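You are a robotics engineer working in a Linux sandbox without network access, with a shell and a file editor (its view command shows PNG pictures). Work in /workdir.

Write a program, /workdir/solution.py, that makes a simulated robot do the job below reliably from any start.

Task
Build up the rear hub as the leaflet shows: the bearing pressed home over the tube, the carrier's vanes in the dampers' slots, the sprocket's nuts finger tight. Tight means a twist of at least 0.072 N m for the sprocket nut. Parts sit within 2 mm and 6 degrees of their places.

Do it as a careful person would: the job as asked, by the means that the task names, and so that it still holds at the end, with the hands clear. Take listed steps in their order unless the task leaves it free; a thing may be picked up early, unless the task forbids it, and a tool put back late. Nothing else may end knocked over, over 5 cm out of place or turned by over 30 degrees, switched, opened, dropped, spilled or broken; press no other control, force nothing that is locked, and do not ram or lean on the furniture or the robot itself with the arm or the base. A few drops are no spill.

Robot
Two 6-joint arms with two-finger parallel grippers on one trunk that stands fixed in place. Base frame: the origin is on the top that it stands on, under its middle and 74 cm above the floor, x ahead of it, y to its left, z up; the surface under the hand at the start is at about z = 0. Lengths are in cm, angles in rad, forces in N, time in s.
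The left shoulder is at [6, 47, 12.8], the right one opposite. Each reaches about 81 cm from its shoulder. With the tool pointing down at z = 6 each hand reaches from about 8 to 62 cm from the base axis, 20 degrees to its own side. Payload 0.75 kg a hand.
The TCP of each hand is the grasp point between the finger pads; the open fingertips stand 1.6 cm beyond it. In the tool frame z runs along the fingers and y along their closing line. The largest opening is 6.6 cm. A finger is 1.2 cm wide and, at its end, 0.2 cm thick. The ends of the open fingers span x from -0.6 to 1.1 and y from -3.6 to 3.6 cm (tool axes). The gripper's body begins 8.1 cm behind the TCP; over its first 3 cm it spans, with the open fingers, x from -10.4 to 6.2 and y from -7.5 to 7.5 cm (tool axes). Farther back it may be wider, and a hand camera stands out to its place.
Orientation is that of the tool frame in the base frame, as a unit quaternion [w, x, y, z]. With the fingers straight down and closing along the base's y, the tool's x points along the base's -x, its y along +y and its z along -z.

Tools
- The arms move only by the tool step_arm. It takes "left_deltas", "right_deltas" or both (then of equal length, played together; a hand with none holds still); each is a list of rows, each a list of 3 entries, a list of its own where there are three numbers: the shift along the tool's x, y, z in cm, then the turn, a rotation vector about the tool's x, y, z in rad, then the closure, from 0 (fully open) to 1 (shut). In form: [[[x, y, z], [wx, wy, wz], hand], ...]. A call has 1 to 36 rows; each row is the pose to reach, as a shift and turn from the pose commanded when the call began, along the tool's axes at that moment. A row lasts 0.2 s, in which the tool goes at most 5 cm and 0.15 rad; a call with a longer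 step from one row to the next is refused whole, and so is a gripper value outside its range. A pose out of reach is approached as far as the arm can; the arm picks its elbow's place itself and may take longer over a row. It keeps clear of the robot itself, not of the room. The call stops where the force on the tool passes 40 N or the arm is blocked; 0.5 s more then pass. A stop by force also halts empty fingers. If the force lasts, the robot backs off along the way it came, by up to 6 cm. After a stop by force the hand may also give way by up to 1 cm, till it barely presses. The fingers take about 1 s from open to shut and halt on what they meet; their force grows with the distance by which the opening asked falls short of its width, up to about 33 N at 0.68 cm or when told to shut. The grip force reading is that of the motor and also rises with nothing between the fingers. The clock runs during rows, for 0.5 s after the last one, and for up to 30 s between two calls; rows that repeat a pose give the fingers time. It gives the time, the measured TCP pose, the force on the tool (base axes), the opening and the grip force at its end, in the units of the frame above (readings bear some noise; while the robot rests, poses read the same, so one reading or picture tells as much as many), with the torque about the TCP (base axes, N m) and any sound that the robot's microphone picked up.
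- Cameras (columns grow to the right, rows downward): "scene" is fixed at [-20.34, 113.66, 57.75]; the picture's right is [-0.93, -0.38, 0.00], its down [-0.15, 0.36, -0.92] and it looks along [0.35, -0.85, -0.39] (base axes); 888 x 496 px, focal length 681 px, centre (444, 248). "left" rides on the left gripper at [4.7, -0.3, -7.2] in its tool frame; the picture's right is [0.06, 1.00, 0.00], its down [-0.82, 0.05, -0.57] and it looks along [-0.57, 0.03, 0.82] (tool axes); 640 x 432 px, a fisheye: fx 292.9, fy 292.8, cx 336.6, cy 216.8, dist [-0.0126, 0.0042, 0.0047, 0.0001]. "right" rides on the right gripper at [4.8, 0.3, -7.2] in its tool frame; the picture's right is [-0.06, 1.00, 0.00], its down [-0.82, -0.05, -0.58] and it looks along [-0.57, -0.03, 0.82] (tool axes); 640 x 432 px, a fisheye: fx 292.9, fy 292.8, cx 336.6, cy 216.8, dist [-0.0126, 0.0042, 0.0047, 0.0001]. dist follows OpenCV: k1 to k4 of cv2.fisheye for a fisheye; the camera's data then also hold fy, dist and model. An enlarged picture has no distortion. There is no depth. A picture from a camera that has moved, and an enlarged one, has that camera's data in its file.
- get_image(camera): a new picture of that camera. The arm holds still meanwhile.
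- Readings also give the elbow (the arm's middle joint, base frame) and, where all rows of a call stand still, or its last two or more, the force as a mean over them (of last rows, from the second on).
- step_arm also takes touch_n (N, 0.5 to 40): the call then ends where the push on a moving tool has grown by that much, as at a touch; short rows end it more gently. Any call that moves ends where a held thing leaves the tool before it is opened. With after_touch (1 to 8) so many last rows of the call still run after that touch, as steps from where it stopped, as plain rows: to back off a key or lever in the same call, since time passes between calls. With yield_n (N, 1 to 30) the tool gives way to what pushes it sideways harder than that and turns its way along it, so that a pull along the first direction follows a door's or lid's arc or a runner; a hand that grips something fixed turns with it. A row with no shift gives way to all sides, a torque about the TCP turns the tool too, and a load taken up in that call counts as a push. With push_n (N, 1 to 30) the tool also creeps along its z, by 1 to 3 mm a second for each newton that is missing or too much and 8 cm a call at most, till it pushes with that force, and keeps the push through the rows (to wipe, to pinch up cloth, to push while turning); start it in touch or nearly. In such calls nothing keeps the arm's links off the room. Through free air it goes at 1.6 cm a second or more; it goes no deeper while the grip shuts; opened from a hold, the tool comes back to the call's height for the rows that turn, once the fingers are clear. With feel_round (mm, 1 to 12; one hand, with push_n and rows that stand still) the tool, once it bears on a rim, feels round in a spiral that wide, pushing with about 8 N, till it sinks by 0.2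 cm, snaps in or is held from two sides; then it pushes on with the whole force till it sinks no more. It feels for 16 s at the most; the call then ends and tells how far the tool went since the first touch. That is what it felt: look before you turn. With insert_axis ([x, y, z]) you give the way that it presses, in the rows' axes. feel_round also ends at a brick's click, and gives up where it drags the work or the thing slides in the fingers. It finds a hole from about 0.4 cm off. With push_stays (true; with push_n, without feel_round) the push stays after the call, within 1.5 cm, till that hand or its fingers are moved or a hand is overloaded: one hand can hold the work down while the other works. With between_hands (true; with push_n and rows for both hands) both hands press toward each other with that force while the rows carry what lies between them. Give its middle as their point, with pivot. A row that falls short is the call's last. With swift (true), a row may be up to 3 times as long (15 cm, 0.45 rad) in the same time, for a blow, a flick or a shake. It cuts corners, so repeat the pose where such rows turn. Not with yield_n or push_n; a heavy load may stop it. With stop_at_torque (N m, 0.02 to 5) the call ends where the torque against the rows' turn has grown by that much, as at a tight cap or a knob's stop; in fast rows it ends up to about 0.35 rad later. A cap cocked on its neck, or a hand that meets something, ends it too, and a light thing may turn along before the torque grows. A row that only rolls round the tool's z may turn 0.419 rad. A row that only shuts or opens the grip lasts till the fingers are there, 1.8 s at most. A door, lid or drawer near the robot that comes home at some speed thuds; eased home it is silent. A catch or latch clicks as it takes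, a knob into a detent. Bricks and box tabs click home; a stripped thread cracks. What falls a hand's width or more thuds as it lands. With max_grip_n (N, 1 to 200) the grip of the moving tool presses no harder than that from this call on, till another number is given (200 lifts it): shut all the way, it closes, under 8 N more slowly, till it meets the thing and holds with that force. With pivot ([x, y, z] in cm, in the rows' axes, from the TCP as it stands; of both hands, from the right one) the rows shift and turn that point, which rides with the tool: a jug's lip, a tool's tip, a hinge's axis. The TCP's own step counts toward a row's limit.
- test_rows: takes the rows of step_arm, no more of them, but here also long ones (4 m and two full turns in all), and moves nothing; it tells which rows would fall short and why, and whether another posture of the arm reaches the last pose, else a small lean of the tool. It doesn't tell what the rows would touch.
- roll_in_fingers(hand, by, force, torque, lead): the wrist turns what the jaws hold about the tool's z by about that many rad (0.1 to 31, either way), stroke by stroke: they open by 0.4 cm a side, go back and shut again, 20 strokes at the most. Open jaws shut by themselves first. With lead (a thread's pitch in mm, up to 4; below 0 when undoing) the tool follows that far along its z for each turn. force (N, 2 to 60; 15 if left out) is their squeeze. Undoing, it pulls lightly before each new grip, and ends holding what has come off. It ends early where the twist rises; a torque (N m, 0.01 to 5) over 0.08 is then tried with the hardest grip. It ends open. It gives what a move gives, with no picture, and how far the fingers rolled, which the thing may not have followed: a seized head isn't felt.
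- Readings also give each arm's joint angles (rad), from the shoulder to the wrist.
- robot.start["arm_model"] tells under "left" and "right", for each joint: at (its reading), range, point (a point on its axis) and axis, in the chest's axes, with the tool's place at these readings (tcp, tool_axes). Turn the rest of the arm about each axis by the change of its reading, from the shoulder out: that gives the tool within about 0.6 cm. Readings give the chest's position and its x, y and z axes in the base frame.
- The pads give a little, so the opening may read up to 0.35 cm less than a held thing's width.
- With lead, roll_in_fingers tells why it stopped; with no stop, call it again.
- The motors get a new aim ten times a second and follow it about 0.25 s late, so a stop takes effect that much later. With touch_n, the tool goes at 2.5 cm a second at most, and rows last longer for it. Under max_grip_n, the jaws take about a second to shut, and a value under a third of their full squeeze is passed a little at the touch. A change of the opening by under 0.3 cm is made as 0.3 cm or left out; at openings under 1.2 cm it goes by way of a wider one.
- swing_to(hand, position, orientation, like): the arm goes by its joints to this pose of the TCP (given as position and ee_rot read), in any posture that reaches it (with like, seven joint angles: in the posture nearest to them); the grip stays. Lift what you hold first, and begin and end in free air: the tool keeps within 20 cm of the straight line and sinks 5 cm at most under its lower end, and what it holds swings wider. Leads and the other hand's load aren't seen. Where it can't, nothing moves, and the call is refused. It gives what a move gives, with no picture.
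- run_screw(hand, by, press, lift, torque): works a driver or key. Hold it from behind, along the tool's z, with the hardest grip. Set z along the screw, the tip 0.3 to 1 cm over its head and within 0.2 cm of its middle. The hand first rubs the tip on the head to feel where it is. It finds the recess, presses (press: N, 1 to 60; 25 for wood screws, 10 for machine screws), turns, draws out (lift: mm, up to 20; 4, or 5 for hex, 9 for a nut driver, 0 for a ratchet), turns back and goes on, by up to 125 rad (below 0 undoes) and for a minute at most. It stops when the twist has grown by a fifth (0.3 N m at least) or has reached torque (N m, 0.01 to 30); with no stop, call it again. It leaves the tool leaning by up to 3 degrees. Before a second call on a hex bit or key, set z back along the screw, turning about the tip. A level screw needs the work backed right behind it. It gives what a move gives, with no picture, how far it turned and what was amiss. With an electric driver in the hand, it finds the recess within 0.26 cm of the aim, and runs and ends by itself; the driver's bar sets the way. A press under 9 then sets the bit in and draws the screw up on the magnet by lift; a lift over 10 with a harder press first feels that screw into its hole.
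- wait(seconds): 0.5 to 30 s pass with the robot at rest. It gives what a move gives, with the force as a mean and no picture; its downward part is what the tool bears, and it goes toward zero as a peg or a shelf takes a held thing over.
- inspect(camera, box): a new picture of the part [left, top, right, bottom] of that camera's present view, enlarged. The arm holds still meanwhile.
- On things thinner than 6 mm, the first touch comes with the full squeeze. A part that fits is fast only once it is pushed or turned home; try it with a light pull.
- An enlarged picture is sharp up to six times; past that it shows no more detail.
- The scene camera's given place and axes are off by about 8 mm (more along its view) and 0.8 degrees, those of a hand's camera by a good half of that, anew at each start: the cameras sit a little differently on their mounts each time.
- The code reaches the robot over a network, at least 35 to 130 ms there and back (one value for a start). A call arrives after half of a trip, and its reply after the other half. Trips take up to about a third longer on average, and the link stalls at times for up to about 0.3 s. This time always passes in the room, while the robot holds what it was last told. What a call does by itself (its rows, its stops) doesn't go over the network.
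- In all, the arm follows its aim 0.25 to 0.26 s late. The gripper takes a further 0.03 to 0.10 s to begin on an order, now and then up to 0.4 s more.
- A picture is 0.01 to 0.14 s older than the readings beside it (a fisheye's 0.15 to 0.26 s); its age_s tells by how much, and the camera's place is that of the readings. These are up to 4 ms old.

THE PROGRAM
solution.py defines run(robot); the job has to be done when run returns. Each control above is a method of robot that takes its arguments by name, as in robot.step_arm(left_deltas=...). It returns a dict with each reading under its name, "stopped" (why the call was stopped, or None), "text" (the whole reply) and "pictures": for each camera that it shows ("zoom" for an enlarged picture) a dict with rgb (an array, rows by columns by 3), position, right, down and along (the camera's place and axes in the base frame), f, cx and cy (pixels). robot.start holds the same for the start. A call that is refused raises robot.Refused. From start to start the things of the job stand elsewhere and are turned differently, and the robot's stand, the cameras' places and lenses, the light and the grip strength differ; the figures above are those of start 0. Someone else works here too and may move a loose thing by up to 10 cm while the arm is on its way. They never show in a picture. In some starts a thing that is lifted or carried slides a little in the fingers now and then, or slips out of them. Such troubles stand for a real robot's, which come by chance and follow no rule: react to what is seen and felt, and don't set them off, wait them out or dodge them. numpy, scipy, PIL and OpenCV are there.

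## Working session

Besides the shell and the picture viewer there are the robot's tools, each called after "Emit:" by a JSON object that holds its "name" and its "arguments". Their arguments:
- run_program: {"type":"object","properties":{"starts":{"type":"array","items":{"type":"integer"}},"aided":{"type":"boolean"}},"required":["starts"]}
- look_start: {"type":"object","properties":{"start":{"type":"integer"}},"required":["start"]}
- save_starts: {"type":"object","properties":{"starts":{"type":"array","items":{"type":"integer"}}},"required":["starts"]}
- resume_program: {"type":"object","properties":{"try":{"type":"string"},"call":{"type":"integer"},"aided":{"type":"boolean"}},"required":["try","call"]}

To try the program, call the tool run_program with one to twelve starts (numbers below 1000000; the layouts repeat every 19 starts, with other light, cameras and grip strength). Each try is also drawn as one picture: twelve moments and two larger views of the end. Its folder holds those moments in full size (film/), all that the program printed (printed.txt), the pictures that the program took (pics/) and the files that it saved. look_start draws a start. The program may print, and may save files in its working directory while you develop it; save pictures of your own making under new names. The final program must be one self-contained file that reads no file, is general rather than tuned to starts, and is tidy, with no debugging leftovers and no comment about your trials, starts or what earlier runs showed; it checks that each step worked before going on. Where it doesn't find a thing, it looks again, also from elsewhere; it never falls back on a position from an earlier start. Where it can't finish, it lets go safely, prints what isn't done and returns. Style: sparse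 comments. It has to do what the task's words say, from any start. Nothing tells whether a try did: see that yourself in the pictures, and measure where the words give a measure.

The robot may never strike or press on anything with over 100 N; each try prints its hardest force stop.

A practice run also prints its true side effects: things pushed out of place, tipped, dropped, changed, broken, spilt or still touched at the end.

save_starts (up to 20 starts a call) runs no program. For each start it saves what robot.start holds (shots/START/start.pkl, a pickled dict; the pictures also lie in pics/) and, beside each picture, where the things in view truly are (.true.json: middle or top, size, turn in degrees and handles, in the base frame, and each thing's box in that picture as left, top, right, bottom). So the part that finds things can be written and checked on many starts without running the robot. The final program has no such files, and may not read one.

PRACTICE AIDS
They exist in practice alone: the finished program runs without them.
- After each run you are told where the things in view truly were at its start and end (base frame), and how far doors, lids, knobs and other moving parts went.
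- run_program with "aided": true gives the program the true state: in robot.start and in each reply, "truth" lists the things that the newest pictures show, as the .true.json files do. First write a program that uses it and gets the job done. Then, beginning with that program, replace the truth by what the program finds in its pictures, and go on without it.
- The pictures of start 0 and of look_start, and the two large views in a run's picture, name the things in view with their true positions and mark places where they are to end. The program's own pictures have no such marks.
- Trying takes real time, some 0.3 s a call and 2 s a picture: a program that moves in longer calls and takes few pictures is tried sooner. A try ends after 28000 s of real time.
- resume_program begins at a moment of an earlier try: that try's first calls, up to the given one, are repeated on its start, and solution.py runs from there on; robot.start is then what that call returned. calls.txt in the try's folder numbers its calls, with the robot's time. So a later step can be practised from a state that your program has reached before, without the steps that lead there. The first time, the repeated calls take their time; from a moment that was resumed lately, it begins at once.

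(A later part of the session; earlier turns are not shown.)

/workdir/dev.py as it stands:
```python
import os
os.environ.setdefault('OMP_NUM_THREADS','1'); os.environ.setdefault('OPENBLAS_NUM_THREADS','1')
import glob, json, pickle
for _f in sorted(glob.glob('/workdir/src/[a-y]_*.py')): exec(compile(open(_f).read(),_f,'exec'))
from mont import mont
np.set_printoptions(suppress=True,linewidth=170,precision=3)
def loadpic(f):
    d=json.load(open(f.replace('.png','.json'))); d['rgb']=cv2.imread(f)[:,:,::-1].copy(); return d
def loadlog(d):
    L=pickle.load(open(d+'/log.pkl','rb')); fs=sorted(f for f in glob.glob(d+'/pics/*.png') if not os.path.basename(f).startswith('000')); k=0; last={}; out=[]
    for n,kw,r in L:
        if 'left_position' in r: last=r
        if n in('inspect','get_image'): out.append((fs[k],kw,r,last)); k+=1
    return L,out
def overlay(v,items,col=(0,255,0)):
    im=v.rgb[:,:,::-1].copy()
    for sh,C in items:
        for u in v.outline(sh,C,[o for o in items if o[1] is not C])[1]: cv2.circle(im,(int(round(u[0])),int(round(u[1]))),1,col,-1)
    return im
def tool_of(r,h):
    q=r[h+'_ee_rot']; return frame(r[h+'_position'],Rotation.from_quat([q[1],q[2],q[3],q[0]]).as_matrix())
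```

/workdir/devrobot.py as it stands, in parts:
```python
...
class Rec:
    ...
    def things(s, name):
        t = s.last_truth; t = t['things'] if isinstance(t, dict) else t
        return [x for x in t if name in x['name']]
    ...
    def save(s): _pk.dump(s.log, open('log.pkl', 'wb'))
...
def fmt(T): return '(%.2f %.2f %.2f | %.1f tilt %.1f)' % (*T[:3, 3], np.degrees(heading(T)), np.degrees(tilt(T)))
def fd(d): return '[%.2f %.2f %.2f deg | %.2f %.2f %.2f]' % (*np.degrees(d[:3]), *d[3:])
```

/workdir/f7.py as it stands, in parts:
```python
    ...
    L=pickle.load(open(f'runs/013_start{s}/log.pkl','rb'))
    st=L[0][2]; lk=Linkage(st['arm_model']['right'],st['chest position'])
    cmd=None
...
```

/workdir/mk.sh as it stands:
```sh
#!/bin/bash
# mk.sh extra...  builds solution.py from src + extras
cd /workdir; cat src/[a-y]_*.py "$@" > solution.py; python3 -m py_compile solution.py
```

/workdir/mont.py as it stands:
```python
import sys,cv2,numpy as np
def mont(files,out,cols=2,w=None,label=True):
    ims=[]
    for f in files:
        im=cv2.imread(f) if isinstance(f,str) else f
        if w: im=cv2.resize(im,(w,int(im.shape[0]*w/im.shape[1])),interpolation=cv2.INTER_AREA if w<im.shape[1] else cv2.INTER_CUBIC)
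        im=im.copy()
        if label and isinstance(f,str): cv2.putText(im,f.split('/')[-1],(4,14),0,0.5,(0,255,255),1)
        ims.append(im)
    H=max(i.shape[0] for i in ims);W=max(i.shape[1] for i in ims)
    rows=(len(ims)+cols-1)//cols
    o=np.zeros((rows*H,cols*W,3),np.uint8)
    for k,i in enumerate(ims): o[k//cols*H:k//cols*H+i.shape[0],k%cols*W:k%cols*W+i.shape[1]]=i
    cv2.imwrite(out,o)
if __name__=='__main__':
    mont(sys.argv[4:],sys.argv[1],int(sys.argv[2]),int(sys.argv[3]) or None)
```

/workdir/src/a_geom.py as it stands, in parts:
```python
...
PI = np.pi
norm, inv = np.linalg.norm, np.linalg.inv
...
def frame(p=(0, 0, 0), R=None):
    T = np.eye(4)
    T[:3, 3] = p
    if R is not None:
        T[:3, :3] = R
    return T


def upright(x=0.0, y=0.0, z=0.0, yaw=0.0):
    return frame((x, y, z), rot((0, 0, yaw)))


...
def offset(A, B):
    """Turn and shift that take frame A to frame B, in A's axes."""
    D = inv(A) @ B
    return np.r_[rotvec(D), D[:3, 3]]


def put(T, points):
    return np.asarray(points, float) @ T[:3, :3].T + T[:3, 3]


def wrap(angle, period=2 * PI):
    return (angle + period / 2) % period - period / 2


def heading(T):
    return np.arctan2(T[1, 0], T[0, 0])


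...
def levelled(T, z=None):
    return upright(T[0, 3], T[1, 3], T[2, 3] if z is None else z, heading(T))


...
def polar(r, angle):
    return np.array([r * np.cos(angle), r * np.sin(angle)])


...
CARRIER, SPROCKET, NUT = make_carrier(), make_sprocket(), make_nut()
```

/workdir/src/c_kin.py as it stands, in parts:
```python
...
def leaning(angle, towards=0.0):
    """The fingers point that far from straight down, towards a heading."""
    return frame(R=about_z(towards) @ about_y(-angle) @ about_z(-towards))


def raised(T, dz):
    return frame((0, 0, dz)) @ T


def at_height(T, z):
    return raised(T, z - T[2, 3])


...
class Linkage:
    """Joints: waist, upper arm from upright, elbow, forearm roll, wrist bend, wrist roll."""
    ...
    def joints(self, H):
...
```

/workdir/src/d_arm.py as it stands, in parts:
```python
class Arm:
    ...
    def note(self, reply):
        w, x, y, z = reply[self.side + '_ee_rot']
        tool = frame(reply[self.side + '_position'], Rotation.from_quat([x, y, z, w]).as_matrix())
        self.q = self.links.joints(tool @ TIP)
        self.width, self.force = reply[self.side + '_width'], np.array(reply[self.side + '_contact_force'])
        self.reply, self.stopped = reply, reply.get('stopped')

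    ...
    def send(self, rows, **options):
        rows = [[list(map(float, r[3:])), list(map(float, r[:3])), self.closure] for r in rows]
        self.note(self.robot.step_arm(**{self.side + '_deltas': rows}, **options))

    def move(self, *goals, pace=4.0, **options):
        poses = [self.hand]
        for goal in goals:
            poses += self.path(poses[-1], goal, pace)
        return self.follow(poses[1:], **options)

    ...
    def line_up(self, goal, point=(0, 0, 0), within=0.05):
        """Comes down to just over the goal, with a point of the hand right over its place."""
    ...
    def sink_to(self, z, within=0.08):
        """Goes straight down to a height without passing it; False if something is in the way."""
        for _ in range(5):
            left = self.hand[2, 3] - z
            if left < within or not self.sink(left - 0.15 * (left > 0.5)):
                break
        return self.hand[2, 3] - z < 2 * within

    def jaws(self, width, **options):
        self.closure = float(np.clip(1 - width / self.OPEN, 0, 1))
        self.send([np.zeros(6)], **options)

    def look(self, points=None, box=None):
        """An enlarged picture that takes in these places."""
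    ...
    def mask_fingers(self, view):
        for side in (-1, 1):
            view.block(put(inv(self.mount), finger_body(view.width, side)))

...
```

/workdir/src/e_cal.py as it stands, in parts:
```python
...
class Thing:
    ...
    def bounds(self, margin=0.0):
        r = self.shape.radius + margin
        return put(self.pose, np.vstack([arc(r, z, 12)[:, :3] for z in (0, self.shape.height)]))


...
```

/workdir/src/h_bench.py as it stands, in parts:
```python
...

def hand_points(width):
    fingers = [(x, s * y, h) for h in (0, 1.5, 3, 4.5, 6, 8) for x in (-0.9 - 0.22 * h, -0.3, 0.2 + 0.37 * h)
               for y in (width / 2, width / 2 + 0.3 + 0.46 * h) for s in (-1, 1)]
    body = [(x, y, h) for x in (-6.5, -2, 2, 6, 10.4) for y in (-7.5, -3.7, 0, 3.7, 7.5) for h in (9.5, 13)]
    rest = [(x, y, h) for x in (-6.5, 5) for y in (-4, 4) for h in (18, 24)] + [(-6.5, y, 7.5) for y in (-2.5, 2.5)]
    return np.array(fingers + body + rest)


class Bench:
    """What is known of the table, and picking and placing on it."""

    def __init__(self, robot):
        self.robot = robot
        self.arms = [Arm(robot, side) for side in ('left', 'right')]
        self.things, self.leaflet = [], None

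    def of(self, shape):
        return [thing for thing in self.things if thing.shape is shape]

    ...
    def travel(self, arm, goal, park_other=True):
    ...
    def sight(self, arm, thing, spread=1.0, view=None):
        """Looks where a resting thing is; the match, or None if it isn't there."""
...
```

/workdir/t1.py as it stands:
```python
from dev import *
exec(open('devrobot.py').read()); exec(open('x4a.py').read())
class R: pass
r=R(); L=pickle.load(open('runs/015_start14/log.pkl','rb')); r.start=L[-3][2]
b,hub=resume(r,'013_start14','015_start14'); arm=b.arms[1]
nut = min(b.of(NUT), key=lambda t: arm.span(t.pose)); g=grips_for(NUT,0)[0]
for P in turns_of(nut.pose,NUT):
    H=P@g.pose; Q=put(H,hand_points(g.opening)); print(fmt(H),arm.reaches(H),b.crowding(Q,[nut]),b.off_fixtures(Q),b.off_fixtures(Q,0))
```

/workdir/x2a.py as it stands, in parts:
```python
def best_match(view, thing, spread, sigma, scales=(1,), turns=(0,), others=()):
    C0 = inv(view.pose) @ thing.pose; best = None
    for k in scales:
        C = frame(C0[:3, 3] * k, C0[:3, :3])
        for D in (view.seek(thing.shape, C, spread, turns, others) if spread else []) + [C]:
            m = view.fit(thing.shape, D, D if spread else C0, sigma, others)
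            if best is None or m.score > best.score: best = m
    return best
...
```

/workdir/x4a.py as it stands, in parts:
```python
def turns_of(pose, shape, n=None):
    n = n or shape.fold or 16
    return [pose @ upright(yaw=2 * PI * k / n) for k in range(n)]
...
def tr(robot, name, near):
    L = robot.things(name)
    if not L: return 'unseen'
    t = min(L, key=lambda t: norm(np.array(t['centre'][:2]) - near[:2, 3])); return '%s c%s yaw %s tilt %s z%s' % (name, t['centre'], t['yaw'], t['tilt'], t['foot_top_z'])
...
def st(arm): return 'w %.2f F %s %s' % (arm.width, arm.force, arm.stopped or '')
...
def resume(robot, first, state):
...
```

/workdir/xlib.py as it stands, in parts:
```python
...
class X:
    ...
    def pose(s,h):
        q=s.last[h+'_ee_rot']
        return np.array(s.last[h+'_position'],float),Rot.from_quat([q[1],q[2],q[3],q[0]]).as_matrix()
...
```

Emit:
{"name": "run_program", "arguments": {"starts": [0], "aided": true}}

```text
start 0: the program ran to its end; ended at 10 s after 220 calls; force stops 0; side effects: none; picture: runs/019_start0/film.png
truly, at the start (base frame, cm): rear wheel hub middle [18.5, 12.8, 3.5], turned -74.0 degrees; distance tube middle [13.0, -8.6, 2.4], turned -28.0 degrees; rubber damper middle [33.8, 3.6, 1.2], turned 88.0 degrees; rubber damper middle [43.2, -25.4, 1.2], turned -170.0 degrees; rubber damper middle [20.3, -9.3, 1.2], turned -175.0 degrees; rubber damper middle [19.3, -19.1, 1.2], turned 21.0 degrees; sprocket carrier middle [34.4, -8.1, 2.3], turned 16.0 degrees; rear sprocket middle [34.5, 31.0, 2.5], turned -90.0 degrees; wheel bearing middle [12.2, -0.6, 0.6], turned 30.0 degrees; sprocket nut middle [40.8, 13.2, 0.5], turned -57.0 degrees; sprocket nut middle [24.0, 36.5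, 0.5], turned 72.0 degrees; sprocket nut middle [26.9, 26.0, 0.5], turned 120.0 degrees; sprocket nut middle [41.7, 22.3, 0.5], turned 8.0 degrees; leaflet middle [57.9, 3.2, 13.3], turned -96.0 degrees
truly, at the end (base frame, cm): rear wheel hub middle [18.5, 12.8, 3.5], turned -74.0 degrees; distance tube middle [13.0, -8.6, 2.4], turned -28.0 degrees; rubber damper middle [33.8, 3.6, 1.2], turned 88.0 degrees; rubber damper middle [43.2, -25.4, 1.2], turned -170.0 degrees; rubber damper middle [20.3, -9.3, 1.2], turned -175.0 degrees; rubber damper middle [19.3, -19.1, 1.2], turned 21.0 degrees; sprocket carrier middle [34.4, -8.1, 2.3], turned 16.0 degrees; rear sprocket middle [34.5, 31.0, 2.5], turned -90.0 degrees; wheel bearing middle [12.2, -0.6, 0.6], turned 30.0 degrees; sprocket nut middle [40.8, 13.2, 0.5], turned -57.0 degrees; sprocket nut middle [24.0, 36.5, 0.5], turned 72.0 degrees; sprocket nut middle [26.9, 26.0, 0.5], turned 120.0 degrees; sprocket nut middle [41.7, 22.3, 0.5], turned 8.0 degrees; leaflet middle [57.9, 3.2, 13.3], turned -96.0 degrees
right hand would fall short: row 4 (row 4: the arm would meet the robot's body; short by 6.8 cm and 0.0 rad; no clear posture reaches the last pose from here)
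0.0 0 13 NO  NO  NO  NO  NO  NO  NO  NO  NO  NO  NO 
right hand would fall short: row 4 (row 4: the arm would meet the robot's body; short by 5.9 cm and 0.0 rad; no clear posture reaches the last pose from here; it does with the tool turned by [-0.367, 0.367, 0.0] rad about the base axes)
0.0 0 15 NO  NO  NO  NO  NO  ok  NO  NO  NO  NO  NO 
0.0 0 17 ok  NO  ok  NO  ok  ok  ok  NO  NO  NO  ok 
0.0 0 19 ok  ok  ok  ok  ok  ok  ok  ok  ok  ok  ok 
0.0 0 21 ok  ok  ok  ok  ok  ok  ok  ok  ok  ok  ok 
0.0 0.25 13 NO  NO  NO  NO  NO  ok  NO  NO  NO  NO  NO 
0.0 0.25 15 ok  NO  NO  NO  ok  ok  ok  NO  NO  NO  ok 
0.0 0.25 17 ok  ok  NO  ok  ok  ok  ok  ok  ok  ok  ok 
0.0 0.25 19 ok  ok  ok  ok  ok  ok  ok  ok  ok  ok  ok 
0.0 0.25 21 ok  ok  ok  ok  ok  ok  ok  ok  ok  ok  ok 
1.1 0 13 NO  NO  NO  NO  NO  NO  NO  NO  NO  NO  NO 
right hand would fall short: row 4 (row 4: the arm would meet the robot's body; short by 5.8 cm and 0.0 rad; no clear posture reaches the last pose from here; it does with the tool turned by [-0.506, -0.157, -0.017] rad about the base axes)
1.1 0 15 ok  NO  NO  NO  NO  ok  NO  NO  NO  NO  NO 
1.1 0 17 ok  ok  ok  NO  ok  ok  ok  ok  ok  NO  NO 
1.1 0 19 ok  ok  ok  ok  ok  ok  ok  ok  ok  NO  NO 
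1.1 0 21 ok  ok  ok  ok  ok  ok  ok  ok  ok  NO  NO 
1.1 0.25 13 NO  NO  NO  NO  NO  ok  NO  NO  NO  NO  NO 
1.1 0.25 15 ok  NO  NO  NO  ok  ok  ok  NO  NO  NO  NO 
1.1 0.25 17 ok  ok  ok  ok  ok  ok  ok  ok  ok  NO  NO 
1.1 0.25 19 ok  ok  ok  ok  ok  ok  ok  ok  ok  NO  NO 
1.1 0.25 21 ok  ok  ok  ok  ok  ok  ok  ok  ok  NO  NO
```

```bash
cd /workdir && cat > t2.py <<'E'
from dev import *
L=pickle.load(open('runs/019_start0/log.pkl','rb'))
lk=Linkage(L[0][2]['arm_model']['right'],L[0][2]['chest position']); sh=lk.shoulder
body=np.array([(x,y,z) for x in (-3,2.4) for y in (-7.5,-3.7,0,3.7,7.5) for z in (8,10.5)]+[(-6.4,y,z) for y in(-1.2,1.2) for z in (7.7,10.3)]+[(x,y,z) for x in (7,11.5) for y in(-2.3,2.3) for z in (9.7,15)])
for n,kw,r in L[1:]:
    bearing,lean,span,yaw=kw['tag']
    H = upright(*(sh[:2] + polar(span, bearing)), 1.0, bearing + np.radians(yaw)) @ leaning(lean * (1 if abs(yaw) > 90 else -1))
    P=put(H,body); d=norm(P[:,:2]-sh[:2],axis=1).min(); no='short' in r['text'] and 'no row' not in r['text'].lower()
    if (no and d>9) or (not no and d<10.5): print(kw['tag'],'%.1f'%d,lk.joints(H),r['text'][28:150] if no else 'ok')
print(L[0][2]['arm_model']['right']['range'], L[-20][2].keys())
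E
python3 t2.py
```

```text
(0.0, 0, 15, -30) 9.1 [ 0.    -0.247  2.542  0.     0.846  0.524]  row 4 (row 4: the arm would meet the robot's body; short by 3.8 cm and 0.0 rad; no clear posture reaches the last pose fr
(0.0, 0, 15, 0) 8.7 [ 0.    -0.247  2.542  0.     0.846  0.   ] ok
(0.0, 0, 15, 30) 9.1 [ 0.    -0.247  2.542  0.     0.846 -0.524]  row 4 (row 4: the arm would meet the robot's body; short by 2.7 cm and 0.0 rad; no clear posture reaches the last pose fr
(0.0, 0, 17, -150) 7.0 [ 0.    -0.164  2.483  0.     0.823  2.618] ok
(0.0, 0, 17, -120) 9.5 [ 0.    -0.164  2.483  0.     0.823  2.094]  row 4 (row 4: the arm would meet the robot's body; short by 1.0 cm and 0.0 rad; no clear posture reaches the last pose fr
(0.0, 0, 17, -90) 9.8 [ 0.    -0.164  2.483  0.     0.823  1.571] ok
(0.0, 0, 17, -60) 9.1 [ 0.    -0.164  2.483  0.     0.823  1.047]  row 4 (row 4: the arm would meet the robot's body; short by 1.5 cm and 0.0 rad; no clear posture reaches the last pose fr
(0.0, 0, 17, 60) 9.1 [ 0.    -0.164  2.483  0.     0.823 -1.047]  row 4 (row 4: the arm would meet the robot's body; short by 0.8 cm and 0.0 rad; no clear posture reaches the last pose fr
(0.0, 0, 17, 90) 9.8 [ 0.    -0.164  2.483  0.     0.823 -1.571]  row 4 (row 4: the arm would meet the robot's body; short by 0.4 cm and 0.0 rad; no clear posture reaches the last pose fr
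(0.0, 0, 17, 120) 9.5 [ 0.    -0.164  2.483  0.     0.823 -2.094]  row 4 (row 4: the arm would meet the robot's body; short by 2.0 cm and 0.0 rad; no clear posture reaches the last pose fr
(0.0, 0, 17, 150) 7.0 [ 0.    -0.164  2.483  0.     0.823 -2.618] ok
(0.0, 0, 19, -150) 8.7 [ 0.    -0.089  2.421  0.     0.81   2.618] ok
(0.0, 0, 19, 150) 8.7 [ 0.    -0.089  2.421  0.     0.81  -2.618] ok
(0.0, 0.25, 13, 0) 8.8 [ 0.    -0.09   2.453  0.     1.029  0.   ] ok
(0.0, 0.25, 15, -150) 6.7 [ 0.135 -0.038  2.406 -0.111  1.009  2.823] ok
(0.0, 0.25, 15, -120) 9.0 [ 0.256 -0.092  2.455 -0.215  0.967  2.49 ]  row 4 (row 4: the arm would meet the robot's body; short by 4.6 cm and 0.0 rad; no clear posture reaches the last pose fr
(0.0, 0.25, 15, 120) 9.0 [-0.256 -0.092  2.455  0.215  0.967 -2.49 ]  row 4 (row 4: the arm would meet the robot's body; short by 5.4 cm and 0.0 rad; no clear posture reaches the last pose fr
(0.0, 0.25, 15, 150) 6.7 [-0.135 -0.038  2.406  0.111  1.009 -2.823] ok
(0.0, 0.25, 17, -150) 8.6 [ 0.123  0.027  2.341 -0.114  1.007  2.813] ok
(0.0, 0.25, 17, -90) 9.5 [-0.304 -0.108  2.469  0.311  0.882  1.056]  row 4 (row 4: the arm would meet the robot's body; short by 0.5 cm and 0.0 rad; no clear posture reaches the last pose fr
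(0.0, 0.25, 17, -60) 10.5 [-0.231 -0.025  2.393  0.222  0.958  0.671] ok
(0.0, 0.25, 17, 60) 10.5 [ 0.231 -0.025  2.393 -0.222  0.958 -0.671] ok
(0.0, 0.25, 17, 90) 9.5 [ 0.304 -0.108  2.469 -0.311  0.882 -1.056] ok
(0.0, 0.25, 17, 150) 8.6 [-0.123  0.027  2.341  0.114  1.007 -2.813] ok
(1.1, 0, 15, -150) 5.4 [ 1.1   -0.247  2.542  0.     0.846  2.618] ok
(1.1, 0, 15, -30) 9.1 [ 1.1   -0.247  2.542  0.     0.846  0.524]  row 4 (row 4: the arm would meet the robot's body; short by 2.7 cm and 0.0 rad; no clear posture reaches the last pose fr
(1.1, 0, 15, 0) 8.7 [ 1.1   -0.247  2.542  0.     0.846  0.   ] ok
(1.1, 0, 15, 30) 9.1 [ 1.1   -0.247  2.542  0.     0.846 -0.524]  row 4 (row 4: the arm would meet the robot's body; short by 1.3 cm and 0.0 rad; another posture of the arm reaches the la
(1.1, 0, 17, -150) 7.0 [ 1.1   -0.164  2.483  0.     0.823  2.618] ok
(1.1, 0, 17, -120) 9.5 [ 1.1   -0.164  2.483  0.     0.823  2.094] ok
(1.1, 0, 17, -90) 9.8 [ 1.1   -0.164  2.483  0.     0.823  1.571] ok
(1.1, 0, 17, -60) 9.1 [ 1.1   -0.164  2.483  0.     0.823  1.047]  row 4 (row 4: the arm would meet the robot's body; short by 1.4 cm and 0.0 rad; no clear posture reaches the last pose fr
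(1.1, 0, 17, 60) 9.1 [ 1.1   -0.164  2.483  0.     0.823 -1.047] ok
(1.1, 0, 17, 90) 9.8 [ 1.1   -0.164  2.483  0.     0.823 -1.571] ok
(1.1, 0, 17, 120) 9.5 [ 1.1   -0.164  2.483  0.     0.823 -2.094]  row 2, 3, 4 (row 2: joint 6 at its end (1 is at the shoulder); short by 0.1 cm and 1.117 rad; no clear posture reaches th
(1.1, 0, 19, -150) 8.7 [ 1.1   -0.089  2.421  0.     0.81   2.618] ok
(1.1, 0, 19, 120) 11.4 [ 1.1   -0.089  2.421  0.     0.81  -2.094]  row 2, 3, 4 (row 2: joint 6 at its end (1 is at the shoulder); short by 0.1 cm and 1.117 rad; another posture of the arm 
(1.1, 0, 21, 120) 13.4 [ 1.1   -0.02   2.357  0.     0.805 -2.094]  row 2, 3, 4 (row 2: joint 6 at its end (1 is at the shoulder); short by 0.1 cm and 1.117 rad; another posture of the arm 
(1.1, 0, 21, 150) 10.6 [ 1.1   -0.02   2.357  0.     0.805 -2.618]  row 2, 3, 4 (row 2: joint 6 at its end (1 is at the shoulder); short by 0.2 cm and 0.593 rad; another posture of the arm 
(1.1, 0.25, 13, 0) 8.8 [ 1.1   -0.09   2.453 -0.     1.029  0.   ] ok
(1.1, 0.25, 15, -150) 6.7 [ 1.235 -0.038  2.406 -0.111  1.009  2.823] ok
(1.1, 0.25, 15, -120) 9.0 [ 1.356 -0.092  2.455 -0.215  0.967  2.49 ]  row 4 (row 4: the arm would meet the robot's body; short by 1.9 cm and 0.0 rad; no clear posture reaches the last pose fr
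(1.1, 0.25, 15, 120) 9.0 [ 0.844 -0.092  2.455  0.215  0.967 -2.49 ]  row 2, 3, 4 (row 2: joint 6 at its end (1 is at the shoulder); short by 0.1 cm and 1.117 rad; no clear posture reaches th
(1.1, 0.25, 17, -150) 8.6 [ 1.223  0.027  2.341 -0.114  1.007  2.813] ok
(1.1, 0.25, 17, -90) 9.5 [ 0.796 -0.108  2.469  0.311  0.882  1.056] ok
(1.1, 0.25, 17, -60) 10.5 [ 0.869 -0.025  2.393  0.222  0.958  0.671] ok
(1.1, 0.25, 17, 60) 10.5 [ 1.331 -0.025  2.393 -0.222  0.958 -0.671] ok
(1.1, 0.25, 17, 90) 9.5 [ 1.404 -0.108  2.469 -0.311  0.882 -1.056] ok
(1.1, 0.25, 17, 120) 10.9 [ 0.869 -0.025  2.393  0.222  0.958 -2.47 ]  row 2, 3, 4 (row 2: joint 6 at its end (1 is at the shoulder); short by 0.1 cm and 1.117 rad; another posture of the arm 
(1.1, 0.25, 19, 120) 12.8 [ 0.89   0.039  2.329  0.227  0.956 -2.453]  row 2, 3, 4 (row 2: joint 6 at its end (1 is at the shoulder); short by 0.1 cm and 1.117 rad; another posture of the arm 
(1.1, 0.25, 19, 150) 10.6 [ 0.988  0.088  2.275  0.117  1.011 -2.804]  row 2, 3, 4 (row 2: joint 6 at its end (1 is at the shoulder); short by 0.2 cm and 0.593 rad; another posture of the arm 
(1.1, 0.25, 21, 120) 14.7 [ 0.907  0.099  2.263  0.23   0.959 -2.437]  row 2, 3, 4 (row 2: joint 6 at its end (1 is at the shoulder); short by 0.1 cm and 1.117 rad; another posture of the arm 
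(1.1, 0.25, 21, 150) 12.5 [ 0.996  0.147  2.206  0.119  1.021 -2.796]  row 2, 3, 4 (row 2: joint 6 at its end (1 is at the shoulder); short by 0.2 cm and 0.593 rad; another posture of the arm 
[[-3.05433, 3.05433], [-1.81514, 1.22173], [0.0, 0.0], [0.03491, 3.10669], [-3.05433, 3.05433], [-1.8326, 2.19911], [-3.05433, 3.05433]] dict_keys(['stopped', 'text', 'every row is in reach', 'truth', 'pictures'])
```

```bash
cd /workdir
python3 - <<'E'
s=open('src/h_bench.py').read()
a=s.index("    body = [(x, y, h) for x in (-6.5, -2"); b=s.index("class Bench")
s=s[:a]+'''    return np.vstack([fingers, RAIL, HOUSING])


'''+s[b:]
s=s.replace('''def hand_points(width):''','''RAIL = np.array([(x, y, h) for x in (-3, 2.4) for y in (-7.5, -3.7, 0, 3.7, 7.5) for h in (9, 11)])
HOUSING = np.array([(-6.4, y, h) for y in (-1.2, 1.2) for h in (7.8, 10.3)]
                   + [(x, y, h) for x in (7, 11.5) for y in (-2.3, 2.3) for h in (9.7, 15)]
                   + [(x, y, h) for x in (-3.3, 3.3) for y in (-3.3, 3.3) for h in (16, 24)])


def hand_points(width):''')
open('src/h_bench.py','w').write(s)
E
python3 t1.py; ./mk.sh devrobot.py x2a.py x4a.py x7.py
```

```text
(39.40 -13.50 0.36 | -104.0 tilt 0.0) True 0.0 False True
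(39.40 -13.50 0.36 | -44.0 tilt 0.0) True 0.0 False False
(39.40 -13.50 0.36 | 16.0 tilt 0.0) True 0.0 False False
(39.40 -13.50 0.36 | 76.0 tilt 0.0) True 0.0 False True
(39.40 -13.50 0.36 | 136.0 tilt 0.0) True 0.6633961314458467 False True
(39.40 -13.50 0.36 | -164.0 tilt 0.0) True 0.41390159881631483 True True
```

Emit:
{"name": "resume_program", "arguments": {"try": "015_start14", "call": 300, "aided": true}}

```text
start 14: the program ran to its end; ended at 594 s after 50 calls; force stops 0; side effects: none; picture: runs/020_start14/film.png
truly, at the start (base frame, cm): rear wheel hub middle [25.8, -7.9, 3.5], turned 112.0 degrees; distance tube middle [16.9, -21.1, 2.4], turned 180.0 degrees; rubber damper middle [24.0, -38.6, 1.2], turned -100.0 degrees; rubber damper middle [36.2, -39.9, 1.2], turned -42.0 degrees; rubber damper middle [20.6, -47.1, 1.2], turned 106.0 degrees; rubber damper middle [37.6, -59.9, 1.2], turned -14.0 degrees; sprocket carrier middle [34.2, -25.8, 2.3], turned 178.0 degrees; rear sprocket middle [34.5, 11.0, 2.5], turned -90.0 degrees; wheel bearing middle [5.5, -26.6, 0.6], turned -72.0 degrees; sprocket nut middle [22.8, 16.6, 0.5], turned 21.0 degrees; sprocket nut middle [18.8, 25.5, 0.5], turned -95.0 degrees; sprocket nut middle [39.4, -13.5, 0.5], turned 166.0 degrees; sprocket nut middle [40.2, -3.0, 0.5], turned -93.0 degrees; leaflet middle [54.4, -6.5, 13.3], turned -90.0 degrees
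truly, at the end (base frame, cm): rear wheel hub middle [25.9, -8.1, 3.5], turned 111.0 degrees; sprocket carrier middle [25.7, -8.3, 7.7], turned -159.0 degrees; rear sprocket middle [25.8, -8.3, 8.0], turned -159.0 degrees; sprocket nut middle [22.8, 16.6, 0.5], turned 21.0 degrees; sprocket nut middle [18.8, 25.5, 0.5], turned -95.0 degrees; sprocket nut middle [29.8, -10.1, 8.9], turned 55.0 degrees; sprocket nut middle [40.2, -3.0, 0.5], turned -93.0 degrees; leaflet middle [54.4, -6.5, 13.3], turned -90.0 degrees
.4, 10.0] hub c[25.9, -8.1, 3.5] yaw 111.0 tilt 0 z[0.0, 7.1]
{'stopped': 'the force on the tool changed by as much as was asked; the commanded pose is now the measured one', 'clock': 586.5, 'right_position': [29.59, -9.32, 11.77], 'right_ee_rot': [0.021, -0.67, 0.742, 0.013], 'right_contact_force': [0.3, 0.2, 3.1], 'right_moment': [0.08, 0.09, 0.0], 'right_width': 6.61, 'right_grasp_force': 0.0, 'right_joint angles': [1.005, 0.302, 0.0, 1.538, 0.014, 1.257, -0.466], 'right_elbow': [13.81, -34.7, 39.7], 'stops so far': '1, the hardest at 42 N', 'fingers rolled': 9.425, 'strokes': 3}
  rolled [-0.36 -1.99 32.47 deg | 0.29 0.29 0.09] w 6.61 F [0.3 0.2 3.1] the force on the tool changed by as much as was asked; the commanded pose is now the measured one
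nut c[29.8, -10.1, 8.9] yaw 55.0 tilt 0 z[8.4, 9.5] carrier c[25.7, -8.3, 7.7] yaw -159.0 tilt 0 z[5.4, 10.0] hub c[25.9, -8.1, 3.5] yaw 111.0 tilt 0 z[0.0, 7.1]
{'stopped': 'the jaws are shut, and hold nothing', 'clock': 591.7, 'right_position': [29.5, -9.48, 11.79], 'right_ee_rot': [0.015, -0.67, 0.742, 0.012], 'right_contact_force': [-0.3, -1.6, 0.6], 'right_mean force': [-1.13, -1.5, -0.59], 'right_moment': [0.07, -0.08, -0.04], 'right_width': 0.0, 'right_grasp_force': 19.7, 'right_joint angles': [1.005, 0.302, 0.0, 1.536, 0.016, 1.269, -0.469], 'right_elbow': [13.81, -34.7, 39.7], 'stops so far': '1, the hardest at 42 N', 'fingers rolled': 0.0, 'strokes': 0}
  rolled [-0.17 -1.30 32.47 deg | 0.09 0.26 0.11] w 0.00 F [-0.3 -1.6  0.6] the jaws are shut, and hold nothing
nut c[29.8, -10.1, 8.9] yaw 55.0 tilt 0 z[8.4, 9.5] carrier c[25.7, -8.3, 7.7] yaw -159.0 tilt 0 z[5.4, 10.0] hub c[25.9, -8.1, 3.5] yaw 111.0 tilt 0 z[0.0, 7.1]
{'stopped': 'the jaws are shut, and hold nothing', 'clock': 594.0, 'right_position': [29.51, -9.47, 11.8], 'right_ee_rot': [0.015, -0.67, 0.742, 0.012], 'right_contact_force': [-0.3, -1.5, -1.2], 'right_mean force': [-0.66, -1.03, -0.37], 'right_moment': [0.04, -0.06, 0.0], 'right_width': 0.0, 'right_grasp_force': 19.8, 'right_joint angles': [1.005, 0.302, 0.0, 1.534, 0.016, 1.269, -0.469], 'right_elbow': [13.81, -34.7, 39.7], 'stops so far': '1, the hardest at 42 N', 'fingers rolled': 0.0, 'strokes': 0}
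  rolled [-0.17 -1.30 32.47 deg | 0.10 0.26 0.12] w 0.00 F [-0.3 -1.5 -1.2] the jaws are shut, and hold nothing
nut c[29.8, -10.1, 8.9] yaw 55.0 tilt 0 z[8.4, 9.5] carrier c[25.7, -8.3, 7.7] yaw -159.0 tilt 0 z[5.4, 10.0] hub c[25.9, -8.1, 3.5] yaw 111.0 tilt 0 z[0.0, 7.1]
calls 50
```

```bash
cd /workdir/runs/020_start14; cut -c1-260 printed.txt | head -40; python3 - <<'E'
import pickle
L=pickle.load(open('log.pkl','rb'))
for n,kw,r in L:
    if n=='roll_in_fingers': print({k:v for k,v in r.items() if not k.startswith(('left_','right_','chest','pic','truth','text'))})
E
python3 ../../mont.py /workdir/tmp/m.png 4 440 v*.jpg $(ls pics/*zoom.png | tail -4 | head -2); tail -12 calls.txt
```

```text
pick True score 0.89 w 1.20 F [-0.6 -0.5  3.7]  (39.27 -13.78 0.04 | 105.5 tilt 0.0) [-0.34 0.44 -0.18 deg | -0.15 -0.20 -0.20] 17
  held 0.75 [0.35 0.24 -0.26 deg | -0.02 0.02 -0.01] w 1.20 F [ 0.7  0.5 -2.4]  (0.17 0.02 -0.17 | -90.1 tilt 1.0)
  held 0.62 [-0.07 -0.11 0.25 deg | 0.00 0.00 -0.00] w 1.20 F [ 0.1  0.2 -1.6] 
  base 0.68 n 235 [0.00 0.00 -0.17 deg | 0.00 -0.36 -0.01]
  lined True [0.22 -0.77 -0.27 deg | 0.07 -0.05 0.29] 31
  sink [0.22 -0.77 -0.27 deg | 0.04 -0.05 0.28] w 1.20 F [ 1.7  2.2 -0.7]  None
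  sink [0.32 -0.82 -0.26 deg | 0.02 -0.04 0.11] w 1.20 F [1.  1.5 0.4]  None
  sink [0.28 -0.92 -0.25 deg | -0.02 -0.03 -0.07] w 1.20 F [1.2 1.8 1. ]  None
  sink [0.29 -1.18 -0.24 deg | 0.03 -0.01 -0.22] w 1.20 F [0.4 0.9 0.2]  None
  sink [0.39 -1.22 -0.23 deg | 0.03 -0.02 -0.35] w 1.20 F [0.1 2.2 0.5]  None
  sink [0.35 -1.33 -0.23 deg | 0.02 0.02 -0.53] w 1.20 F [0.5 0.8 0.9]  None
  sink [0.40 -1.48 -0.22 deg | 0.01 0.04 -0.70] w 1.20 F [0.5 0.2 0.3]  None
  sink [0.51 -1.53 -0.22 deg | 0.05 0.05 -0.71] w 1.20 F [-1.1 -0.1  6.6]  None
nut c[30.1, -10.0, 9.5] yaw 21.0 tilt 0 z[9.0, 10.1] 41
{'stopped': None, 'clock': 513.9, 'right_position': [29.76, -9.54, 10.57], 'right_ee_rot': [-0.013, 0.743, 0.669, 0.015], 'right_contact_force': [-0.2, 0.2, -0.6], 'right_mean force': [0.1, 0.0, -0.73], 'right_moment': [-0.1, 0.06, -0.01], 'right_width': 2.02,
  rolled [1.79 -0.06 -147.64 deg | 0.21 0.04 -1.11] w 2.02 F [-0.2  0.2 -0.6] 
nut c[30.0, -10.1, 9.1] yaw -126.0 tilt 0 z[8.6, 9.7] carrier c[25.9, -8.2, 7.7] yaw -159.0 tilt 0 z[5.4, 10.0] hub c[25.9, -8.1, 3.5] yaw 111.0 tilt 0 z[0.0, 7.1]
{'stopped': 'the force on the tool changed by as much as was asked; the commanded pose is now the measured one', 'clock': 586.5, 'right_position': [29.59, -9.32, 11.77], 'right_ee_rot': [0.021, -0.67, 0.742, 0.013], 'right_contact_force': [0.3, 0.2, 3.1], 'rig
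  rolled [-0.36 -1.99 32.47 deg | 0.29 0.29 0.09] w 6.61 F [0.3 0.2 3.1] the force on the tool changed by as much as was asked; the commanded pose is now the measured one
nut c[29.8, -10.1, 8.9] yaw 55.0 tilt 0 z[8.4, 9.5] carrier c[25.7, -8.3, 7.7] yaw -159.0 tilt 0 z[5.4, 10.0] hub c[25.9, -8.1, 3.5] yaw 111.0 tilt 0 z[0.0, 7.1]
{'stopped': 'the jaws are shut, and hold nothing', 'clock': 591.7, 'right_position': [29.5, -9.48, 11.79], 'right_ee_rot': [0.015, -0.67, 0.742, 0.012], 'right_contact_force': [-0.3, -1.6, 0.6], 'right_mean force': [-1.13, -1.5, -0.59], 'right_moment': [0.07, 
  rolled [-0.17 -1.30 32.47 deg | 0.09 0.26 0.11] w 0.00 F [-0.3 -1.6  0.6] the jaws are shut, and hold nothing
nut c[29.8, -10.1, 8.9] yaw 55.0 tilt 0 z[8.4, 9.5] carrier c[25.7, -8.3, 7.7] yaw -159.0 tilt 0 z[5.4, 10.0] hub c[25.9, -8.1, 3.5] yaw 111.0 tilt 0 z[0.0, 7.1]
{'stopped': 'the jaws are shut, and hold nothing', 'clock': 594.0, 'right_position': [29.51, -9.47, 11.8], 'right_ee_rot': [0.015, -0.67, 0.742, 0.012], 'right_contact_force': [-0.3, -1.5, -1.2], 'right_mean force': [-0.66, -1.03, -0.37], 'right_moment': [0.04
  rolled [-0.17 -1.30 32.47 deg | 0.10 0.26 0.12] w 0.00 F [-0.3 -1.5 -1.2] the jaws are shut, and hold nothing
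nut c[29.8, -10.1, 8.9] yaw 55.0 tilt 0 z[8.4, 9.5] carrier c[25.7, -8.3, 7.7] yaw -159.0 tilt 0 z[5.4, 10.0] hub c[25.9, -8.1, 3.5] yaw 111.0 tilt 0 z[0.0, 7.1]
calls 50
{'stopped': None, 'clock': 513.9, 'stops so far': '1, the hardest at 42 N', 'fingers rolled': 21.468, 'strokes': 7}
{'stopped': 'the force on the tool changed by as much as was asked; the commanded pose is now the measured one', 'clock': 586.5, 'stops so far': '1, the hardest at 42 N', 'fingers rolled': 9.425, 'strokes': 3}
{'stopped': 'the jaws are shut, and hold nothing', 'clock': 591.7, 'stops so far': '1, the hardest at 42 N', 'fingers rolled': 0.0, 'strokes': 0}
{'stopped': 'the jaws are shut, and hold nothing', 'clock': 594.0, 'stops so far': '1, the hardest at 42 N', 'fingers rolled': 0.0, 'strokes': 0}
339 443.1 s step_arm
340 444.1 s step_arm
341 444.2 s inspect
342 513.9 s roll_in_fingers
343 514.0 s inspect
344 586.5 s roll_in_fingers
345 586.6 s inspect
346 591.7 s roll_in_fingers
347 591.9 s inspect
348 594.0 s roll_in_fingers
349 594.1 s inspect
350 594.3 s get_image
```

View /workdir/tmp/m.png

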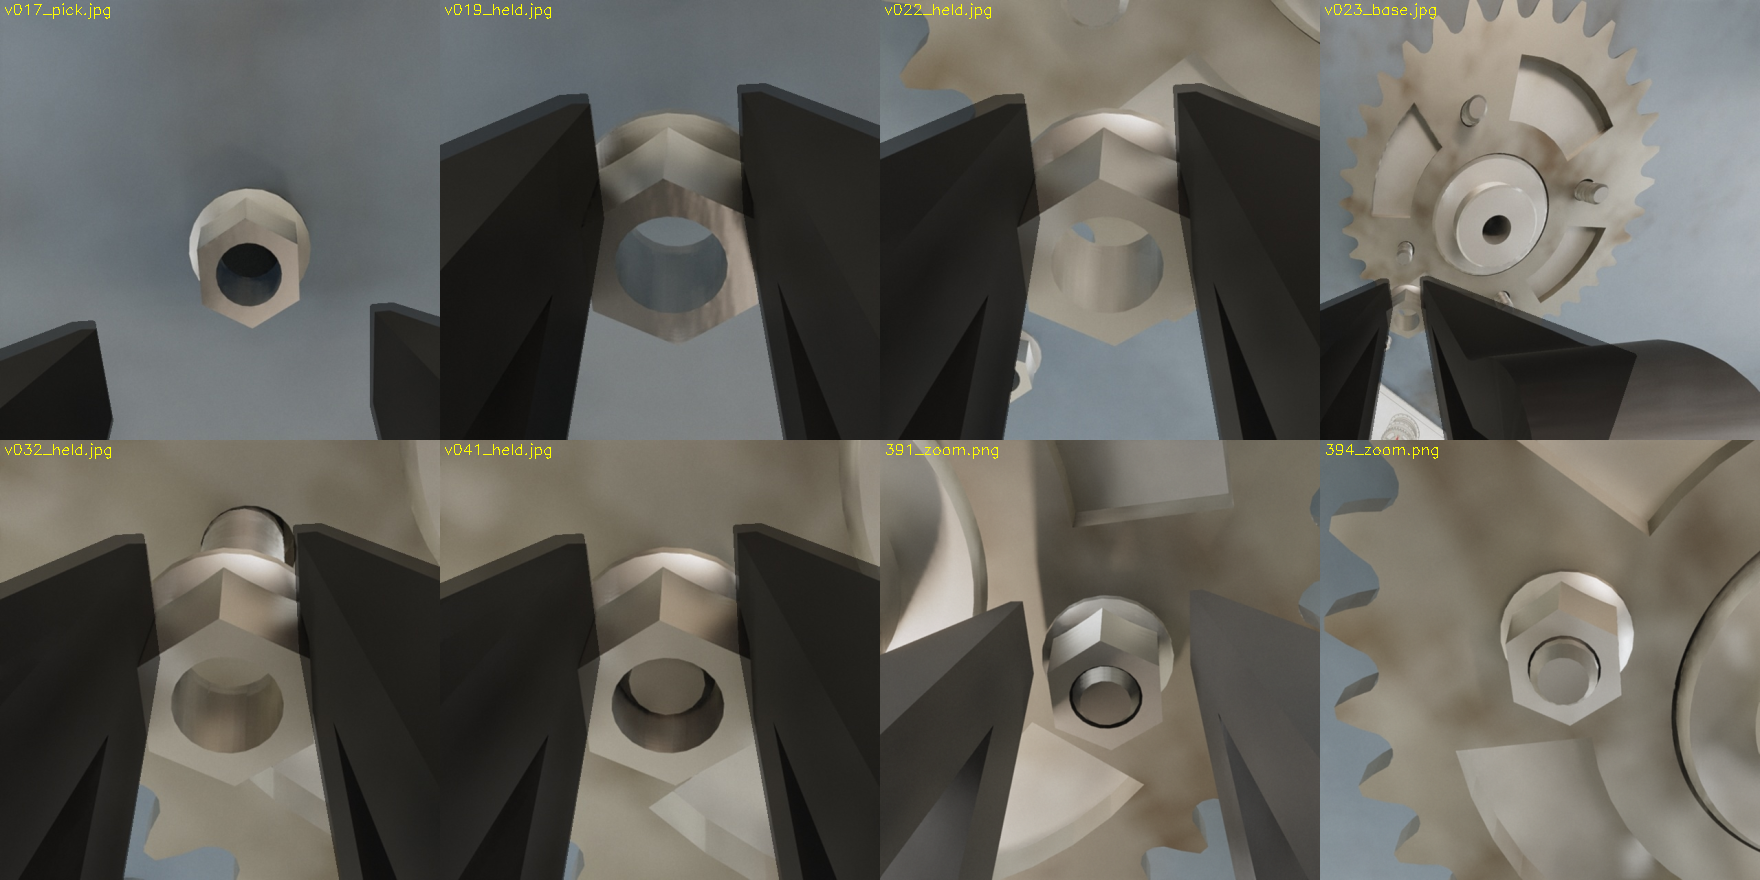

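```bash
cd /workdir
cat > x9.py <<'E'
def run(robot):
    robot = Rec(robot)
    try:
        b, hub = resume(robot, '013_start14', '020_start14'); arm = b.arms[1]; b.arms[0].parked = True
        c = b.of(CARRIER)[0]; s = b.of(SPROCKET)[0]
        nut = min(b.of(NUT), key=lambda t: arm.span(t.pose))
        H = arm.hand; nut.pose = upright(H[0, 3], H[1, 3], 8.35); nut.rest = 8.35; s.pose = at_height(c.pose, 7.7)
        arm.closure = 1 - 2.8 / 6.6
        arm.move(raised(levelled(H), 2.5))
        v = arm.look(nut.bounds(1.0)); arm.mask_fingers(v)
        m = best_match(v, nut, 1, (.006, .006, .3, 1, 1, .3), turns=np.arange(6) * PI / 18); nut.pose = levelled(v.pose @ m.pose); print('nut %.2f' % m.score, fmt(nut.pose), tr(robot, 'nut', nut.pose))
        P = min(turns_of(nut.pose, NUT), key=lambda P: abs(wrap(heading(P) + PI / 2 - heading(H))))
        goal = P @ upright(0, 0, .5, PI / 2)
        arm.line_up(raised(goal, .4)); arm.sink_to(goal[2, 3]); print(fd(offset(goal, arm.hand)))
        def twist(a, tag):
            arm.send([np.r_[0, 0, a, 0, 0, 0]] * 3); r = arm.reply
            print(tag, 'q5 %.4f' % r['right_joint angles'][6], r['right_moment'], 'w %.2f' % arm.width, r['right_grasp_force'], r.get('heard'), [k for k in r if 'mean' in k])
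        for a in (.05, .05, .05, -.05, -.05, -.05): twist(a, 'air')
        arm.jaws(0); print(st(arm), robot.n)
        for k in range(14):
            twist(.03, 'grip')
            if abs(arm.reply['right_moment'][2]) > .2: break
        arm.jaws(2.4); arm.look(nut.bounds(1.0)); print(tr(robot, 'nut', nut.pose))
        r = robot.roll_in_fingers(hand='right', by=6, lead=1.25, torque=0.1); arm.note(r)
        print({k: v for k, v in r.items() if not k.startswith(('left_', 'right_', 'chest', 'pictures', 'truth', 'text'))}, fd(offset(goal, arm.hand)), st(arm))
        arm.look(nut.bounds(1.0)); print(tr(robot, 'nut', nut.pose))
        arm.slack *= 0; arm.closure = 1 - 5 / 6.6
        arm.move(raised(arm.hand, 5))
        for yaw in (0, PI / 2):
            G = upright(*c.pose[:2, 3], 5.4 + 3.6, arm.bearing(c.pose) + yaw) @ frame((.25, 0, 0))
            b.travel(arm, raised(G, 5)); b.sight(arm, c); G = upright(*c.pose[:2, 3], 5.4 + 3.6, arm.bearing(c.pose) + yaw) @ frame((.25, 0, 0))
            arm.line_up(raised(G, .4)); arm.sink_to(G[2, 3]); arm.jaws(0)
            for d in (.3, .3, .3, -.3, -.3, -.3, -.3, -.3, -.3, .3, .3, .3):
                arm.send([np.r_[0, 0, 0, 0, d, 0]] * 2); robot.get_image(camera='scene'); A = robot.things('carrier'); B = robot.things('hub')
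                print('push', d, fd(offset(G, arm.hand)), st(arm), A and (A[0]['centre'], A[0]['yaw']), B and (B[0]['centre'], B[0]['yaw']))
            arm.jaws(5); arm.move(raised(arm.hand, 5))
    finally:
        robot.save()
E
./mk.sh devrobot.py x2a.py x4a.py x9.py
```

```text
(no output)
```

Emit:
{"name": "resume_program", "arguments": {"try": "020_start14", "call": 344, "aided": true}}

```text
start 14: the program ran to its end; ended at 710 s after 107 calls; force stops 0; side effects: none; picture: runs/021_start14/film.png
truly, at the start (base frame, cm): rear wheel hub middle [25.8, -7.9, 3.5], turned 112.0 degrees; distance tube middle [16.9, -21.1, 2.4], turned 180.0 degrees; rubber damper middle [24.0, -38.6, 1.2], turned -100.0 degrees; rubber damper middle [36.2, -39.9, 1.2], turned -42.0 degrees; rubber damper middle [20.6, -47.1, 1.2], turned 106.0 degrees; rubber damper middle [37.6, -59.9, 1.2], turned -14.0 degrees; sprocket carrier middle [34.2, -25.8, 2.3], turned 178.0 degrees; rear sprocket middle [34.5, 11.0, 2.5], turned -90.0 degrees; wheel bearing middle [5.5, -26.6, 0.6], turned -72.0 degrees; sprocket nut middle [22.8, 16.6, 0.5], turned 21.0 degrees; sprocket nut middle [18.8, 25.5, 0.5], turned -95.0 degrees; sprocket nut middle [39.4, -13.5, 0.5], turned 166.0 degrees; sprocket nut middle [40.2, -3.0, 0.5], turned -93.0 degrees; leaflet middle [54.4, -6.5, 13.3], turned -90.0 degrees
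truly, at the end (base frame, cm): rear wheel hub middle [25.8, -8.2, 3.5], turned 111.0 degrees; sprocket carrier middle [25.9, -8.0, 7.7], turned -160.0 degrees; rear sprocket middle [25.9, -8.0, 8.0], turned -159.0 degrees; wheel bearing middle [25.8, -8.2, 6.5], turned -106.0 degrees; sprocket nut middle [22.8, 16.6, 0.5], turned 21.0 degrees; sprocket nut middle [18.8, 25.5, 0.5], turned -95.0 degrees; sprocket nut middle [30.0, -9.9, 8.8], turned 47.0 degrees; sprocket nut middle [40.2, -3.0, 0.5], turned -93.0 degrees; leaflet middle [54.4, -6.5, 13.3], turned -90.0 degrees
5 -0.20 -0.23 deg | -0.08 0.04 -0.07] w 3.50 F [ 0.3 -0.9  3.8]  ([25.8, -8.2, 7.7], -159.0) ([25.9, -8.1, 3.5], 111.0)
push -0.3 [0.16 -0.26 -0.07 deg | -0.09 0.04 -0.07] w 3.50 F [-0.2  1.   3.1]  ([25.8, -8.2, 7.7], -159.0) ([25.9, -8.1, 3.5], 111.0)
push -0.3 [0.22 -0.16 0.09 deg | -0.08 0.03 -0.08] w 3.47 F [-0.9 -0.1  2.9]  ([25.8, -8.2, 7.7], -159.0) ([25.9, -8.1, 3.5], 111.0)
push -0.3 [0.48 -0.17 0.45 deg | -0.08 0.03 -0.09] w 3.47 F [-2.  -0.4  3.3]  ([25.8, -8.2, 7.7], -159.0) ([25.9, -8.1, 3.5], 111.0)
push 0.3 [0.48 -0.17 0.45 deg | -0.08 0.03 -0.09] w 3.47 F [-2.4  0.4  5.7]  ([25.8, -8.2, 7.7], -159.0) ([25.9, -8.1, 3.5], 111.0)
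push 0.3 [0.48 -0.17 0.45 deg | -0.07 0.04 -0.09] w 3.47 F [0.2 2.2 5.7]  ([25.8, -8.2, 7.7], -159.0) ([25.9, -8.1, 3.5], 111.0)
push 0.3 [0.48 -0.17 0.45 deg | -0.08 0.05 -0.09] w 3.47 F [1.7 2.  4.7]  ([25.8, -8.2, 7.7], -159.0) ([25.9, -8.1, 3.5], 111.0)
push 0.3 [0.22 -0.31 0.48 deg | -0.08 0.01 -0.23] w 3.50 F [3.6 5.3 5.4]  ([25.8, -8.3, 7.7], -158.0) ([25.8, -8.2, 3.5], 111.0)
push 0.3 [-0.14 -0.28 0.60 deg | -0.10 0.10 -0.23] w 3.47 F [4.5 8.  5.8]  ([25.8, -8.4, 7.7], -159.0) ([25.8, -8.2, 3.5], 111.0)
push 0.3 [-0.84 -0.35 0.61 deg | -0.11 0.20 -0.25] w 3.47 F [ 7.5 13.3  4.6]  ([25.8, -8.4, 7.7], -159.0) ([25.8, -8.2, 3.5], 111.0)
push -0.3 [-0.84 -0.35 0.50 deg | -0.11 0.20 -0.25] w 3.47 F [ 4.3  5.5 -0.5]  ([25.8, -8.4, 7.7], -159.0) ([25.8, -8.2, 3.5], 111.0)
push -0.3 [-0.25 -0.32 0.60 deg | -0.12 0.20 -0.25] w 3.47 F [0.8 0.7 0.9]  ([25.8, -8.4, 7.7], -159.0) ([25.8, -8.2, 3.5], 111.0)
push -0.3 [0.47 -0.37 0.70 deg | -0.09 0.19 -0.27] w 3.47 F [-1.8 -4.3  1.5]  ([25.7, -8.4, 7.7], -160.0) ([25.8, -8.2, 3.5], 111.0)
push -0.3 [0.69 -0.30 0.36 deg | -0.05 0.04 -0.28] w 3.47 F [-2.  -5.7  2. ]  ([25.8, -8.3, 7.7], -160.0) ([25.8, -8.2, 3.5], 111.0)
push -0.3 [0.91 -0.25 0.47 deg | -0.05 -0.16 -0.29] w 3.47 F [-4.2 -8.3  2.9]  ([25.9, -8.1, 7.7], -160.0) ([25.8, -8.2, 3.5], 111.0)
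push -0.3 [1.25 -0.16 0.82 deg | -0.08 -0.26 -0.28] w 3.47 F [ -5.1 -11.8   5. ]  ([25.9, -8.0, 7.7], -160.0) ([25.8, -8.2, 3.5], 111.0)
push 0.3 [1.25 -0.16 0.82 deg | -0.08 -0.26 -0.30] w 3.47 F [-1.3 -3.9  8.3]  ([25.9, -8.0, 7.7], -160.0) ([25.8, -8.2, 3.5], 111.0)
push 0.3 [0.77 -0.17 0.83 deg | -0.06 -0.25 -0.32] w 3.47 F [ 1.  -0.6  7.3]  ([25.9, -8.0, 7.7], -160.0) ([25.8, -8.2, 3.5], 111.0)
push 0.3 [0.41 -0.14 0.83 deg | -0.07 -0.23 -0.33] w 3.47 F [2.7 3.8 5.8]  ([25.9, -8.0, 7.7], -160.0) ([25.8, -8.2, 3.5], 111.0)
```

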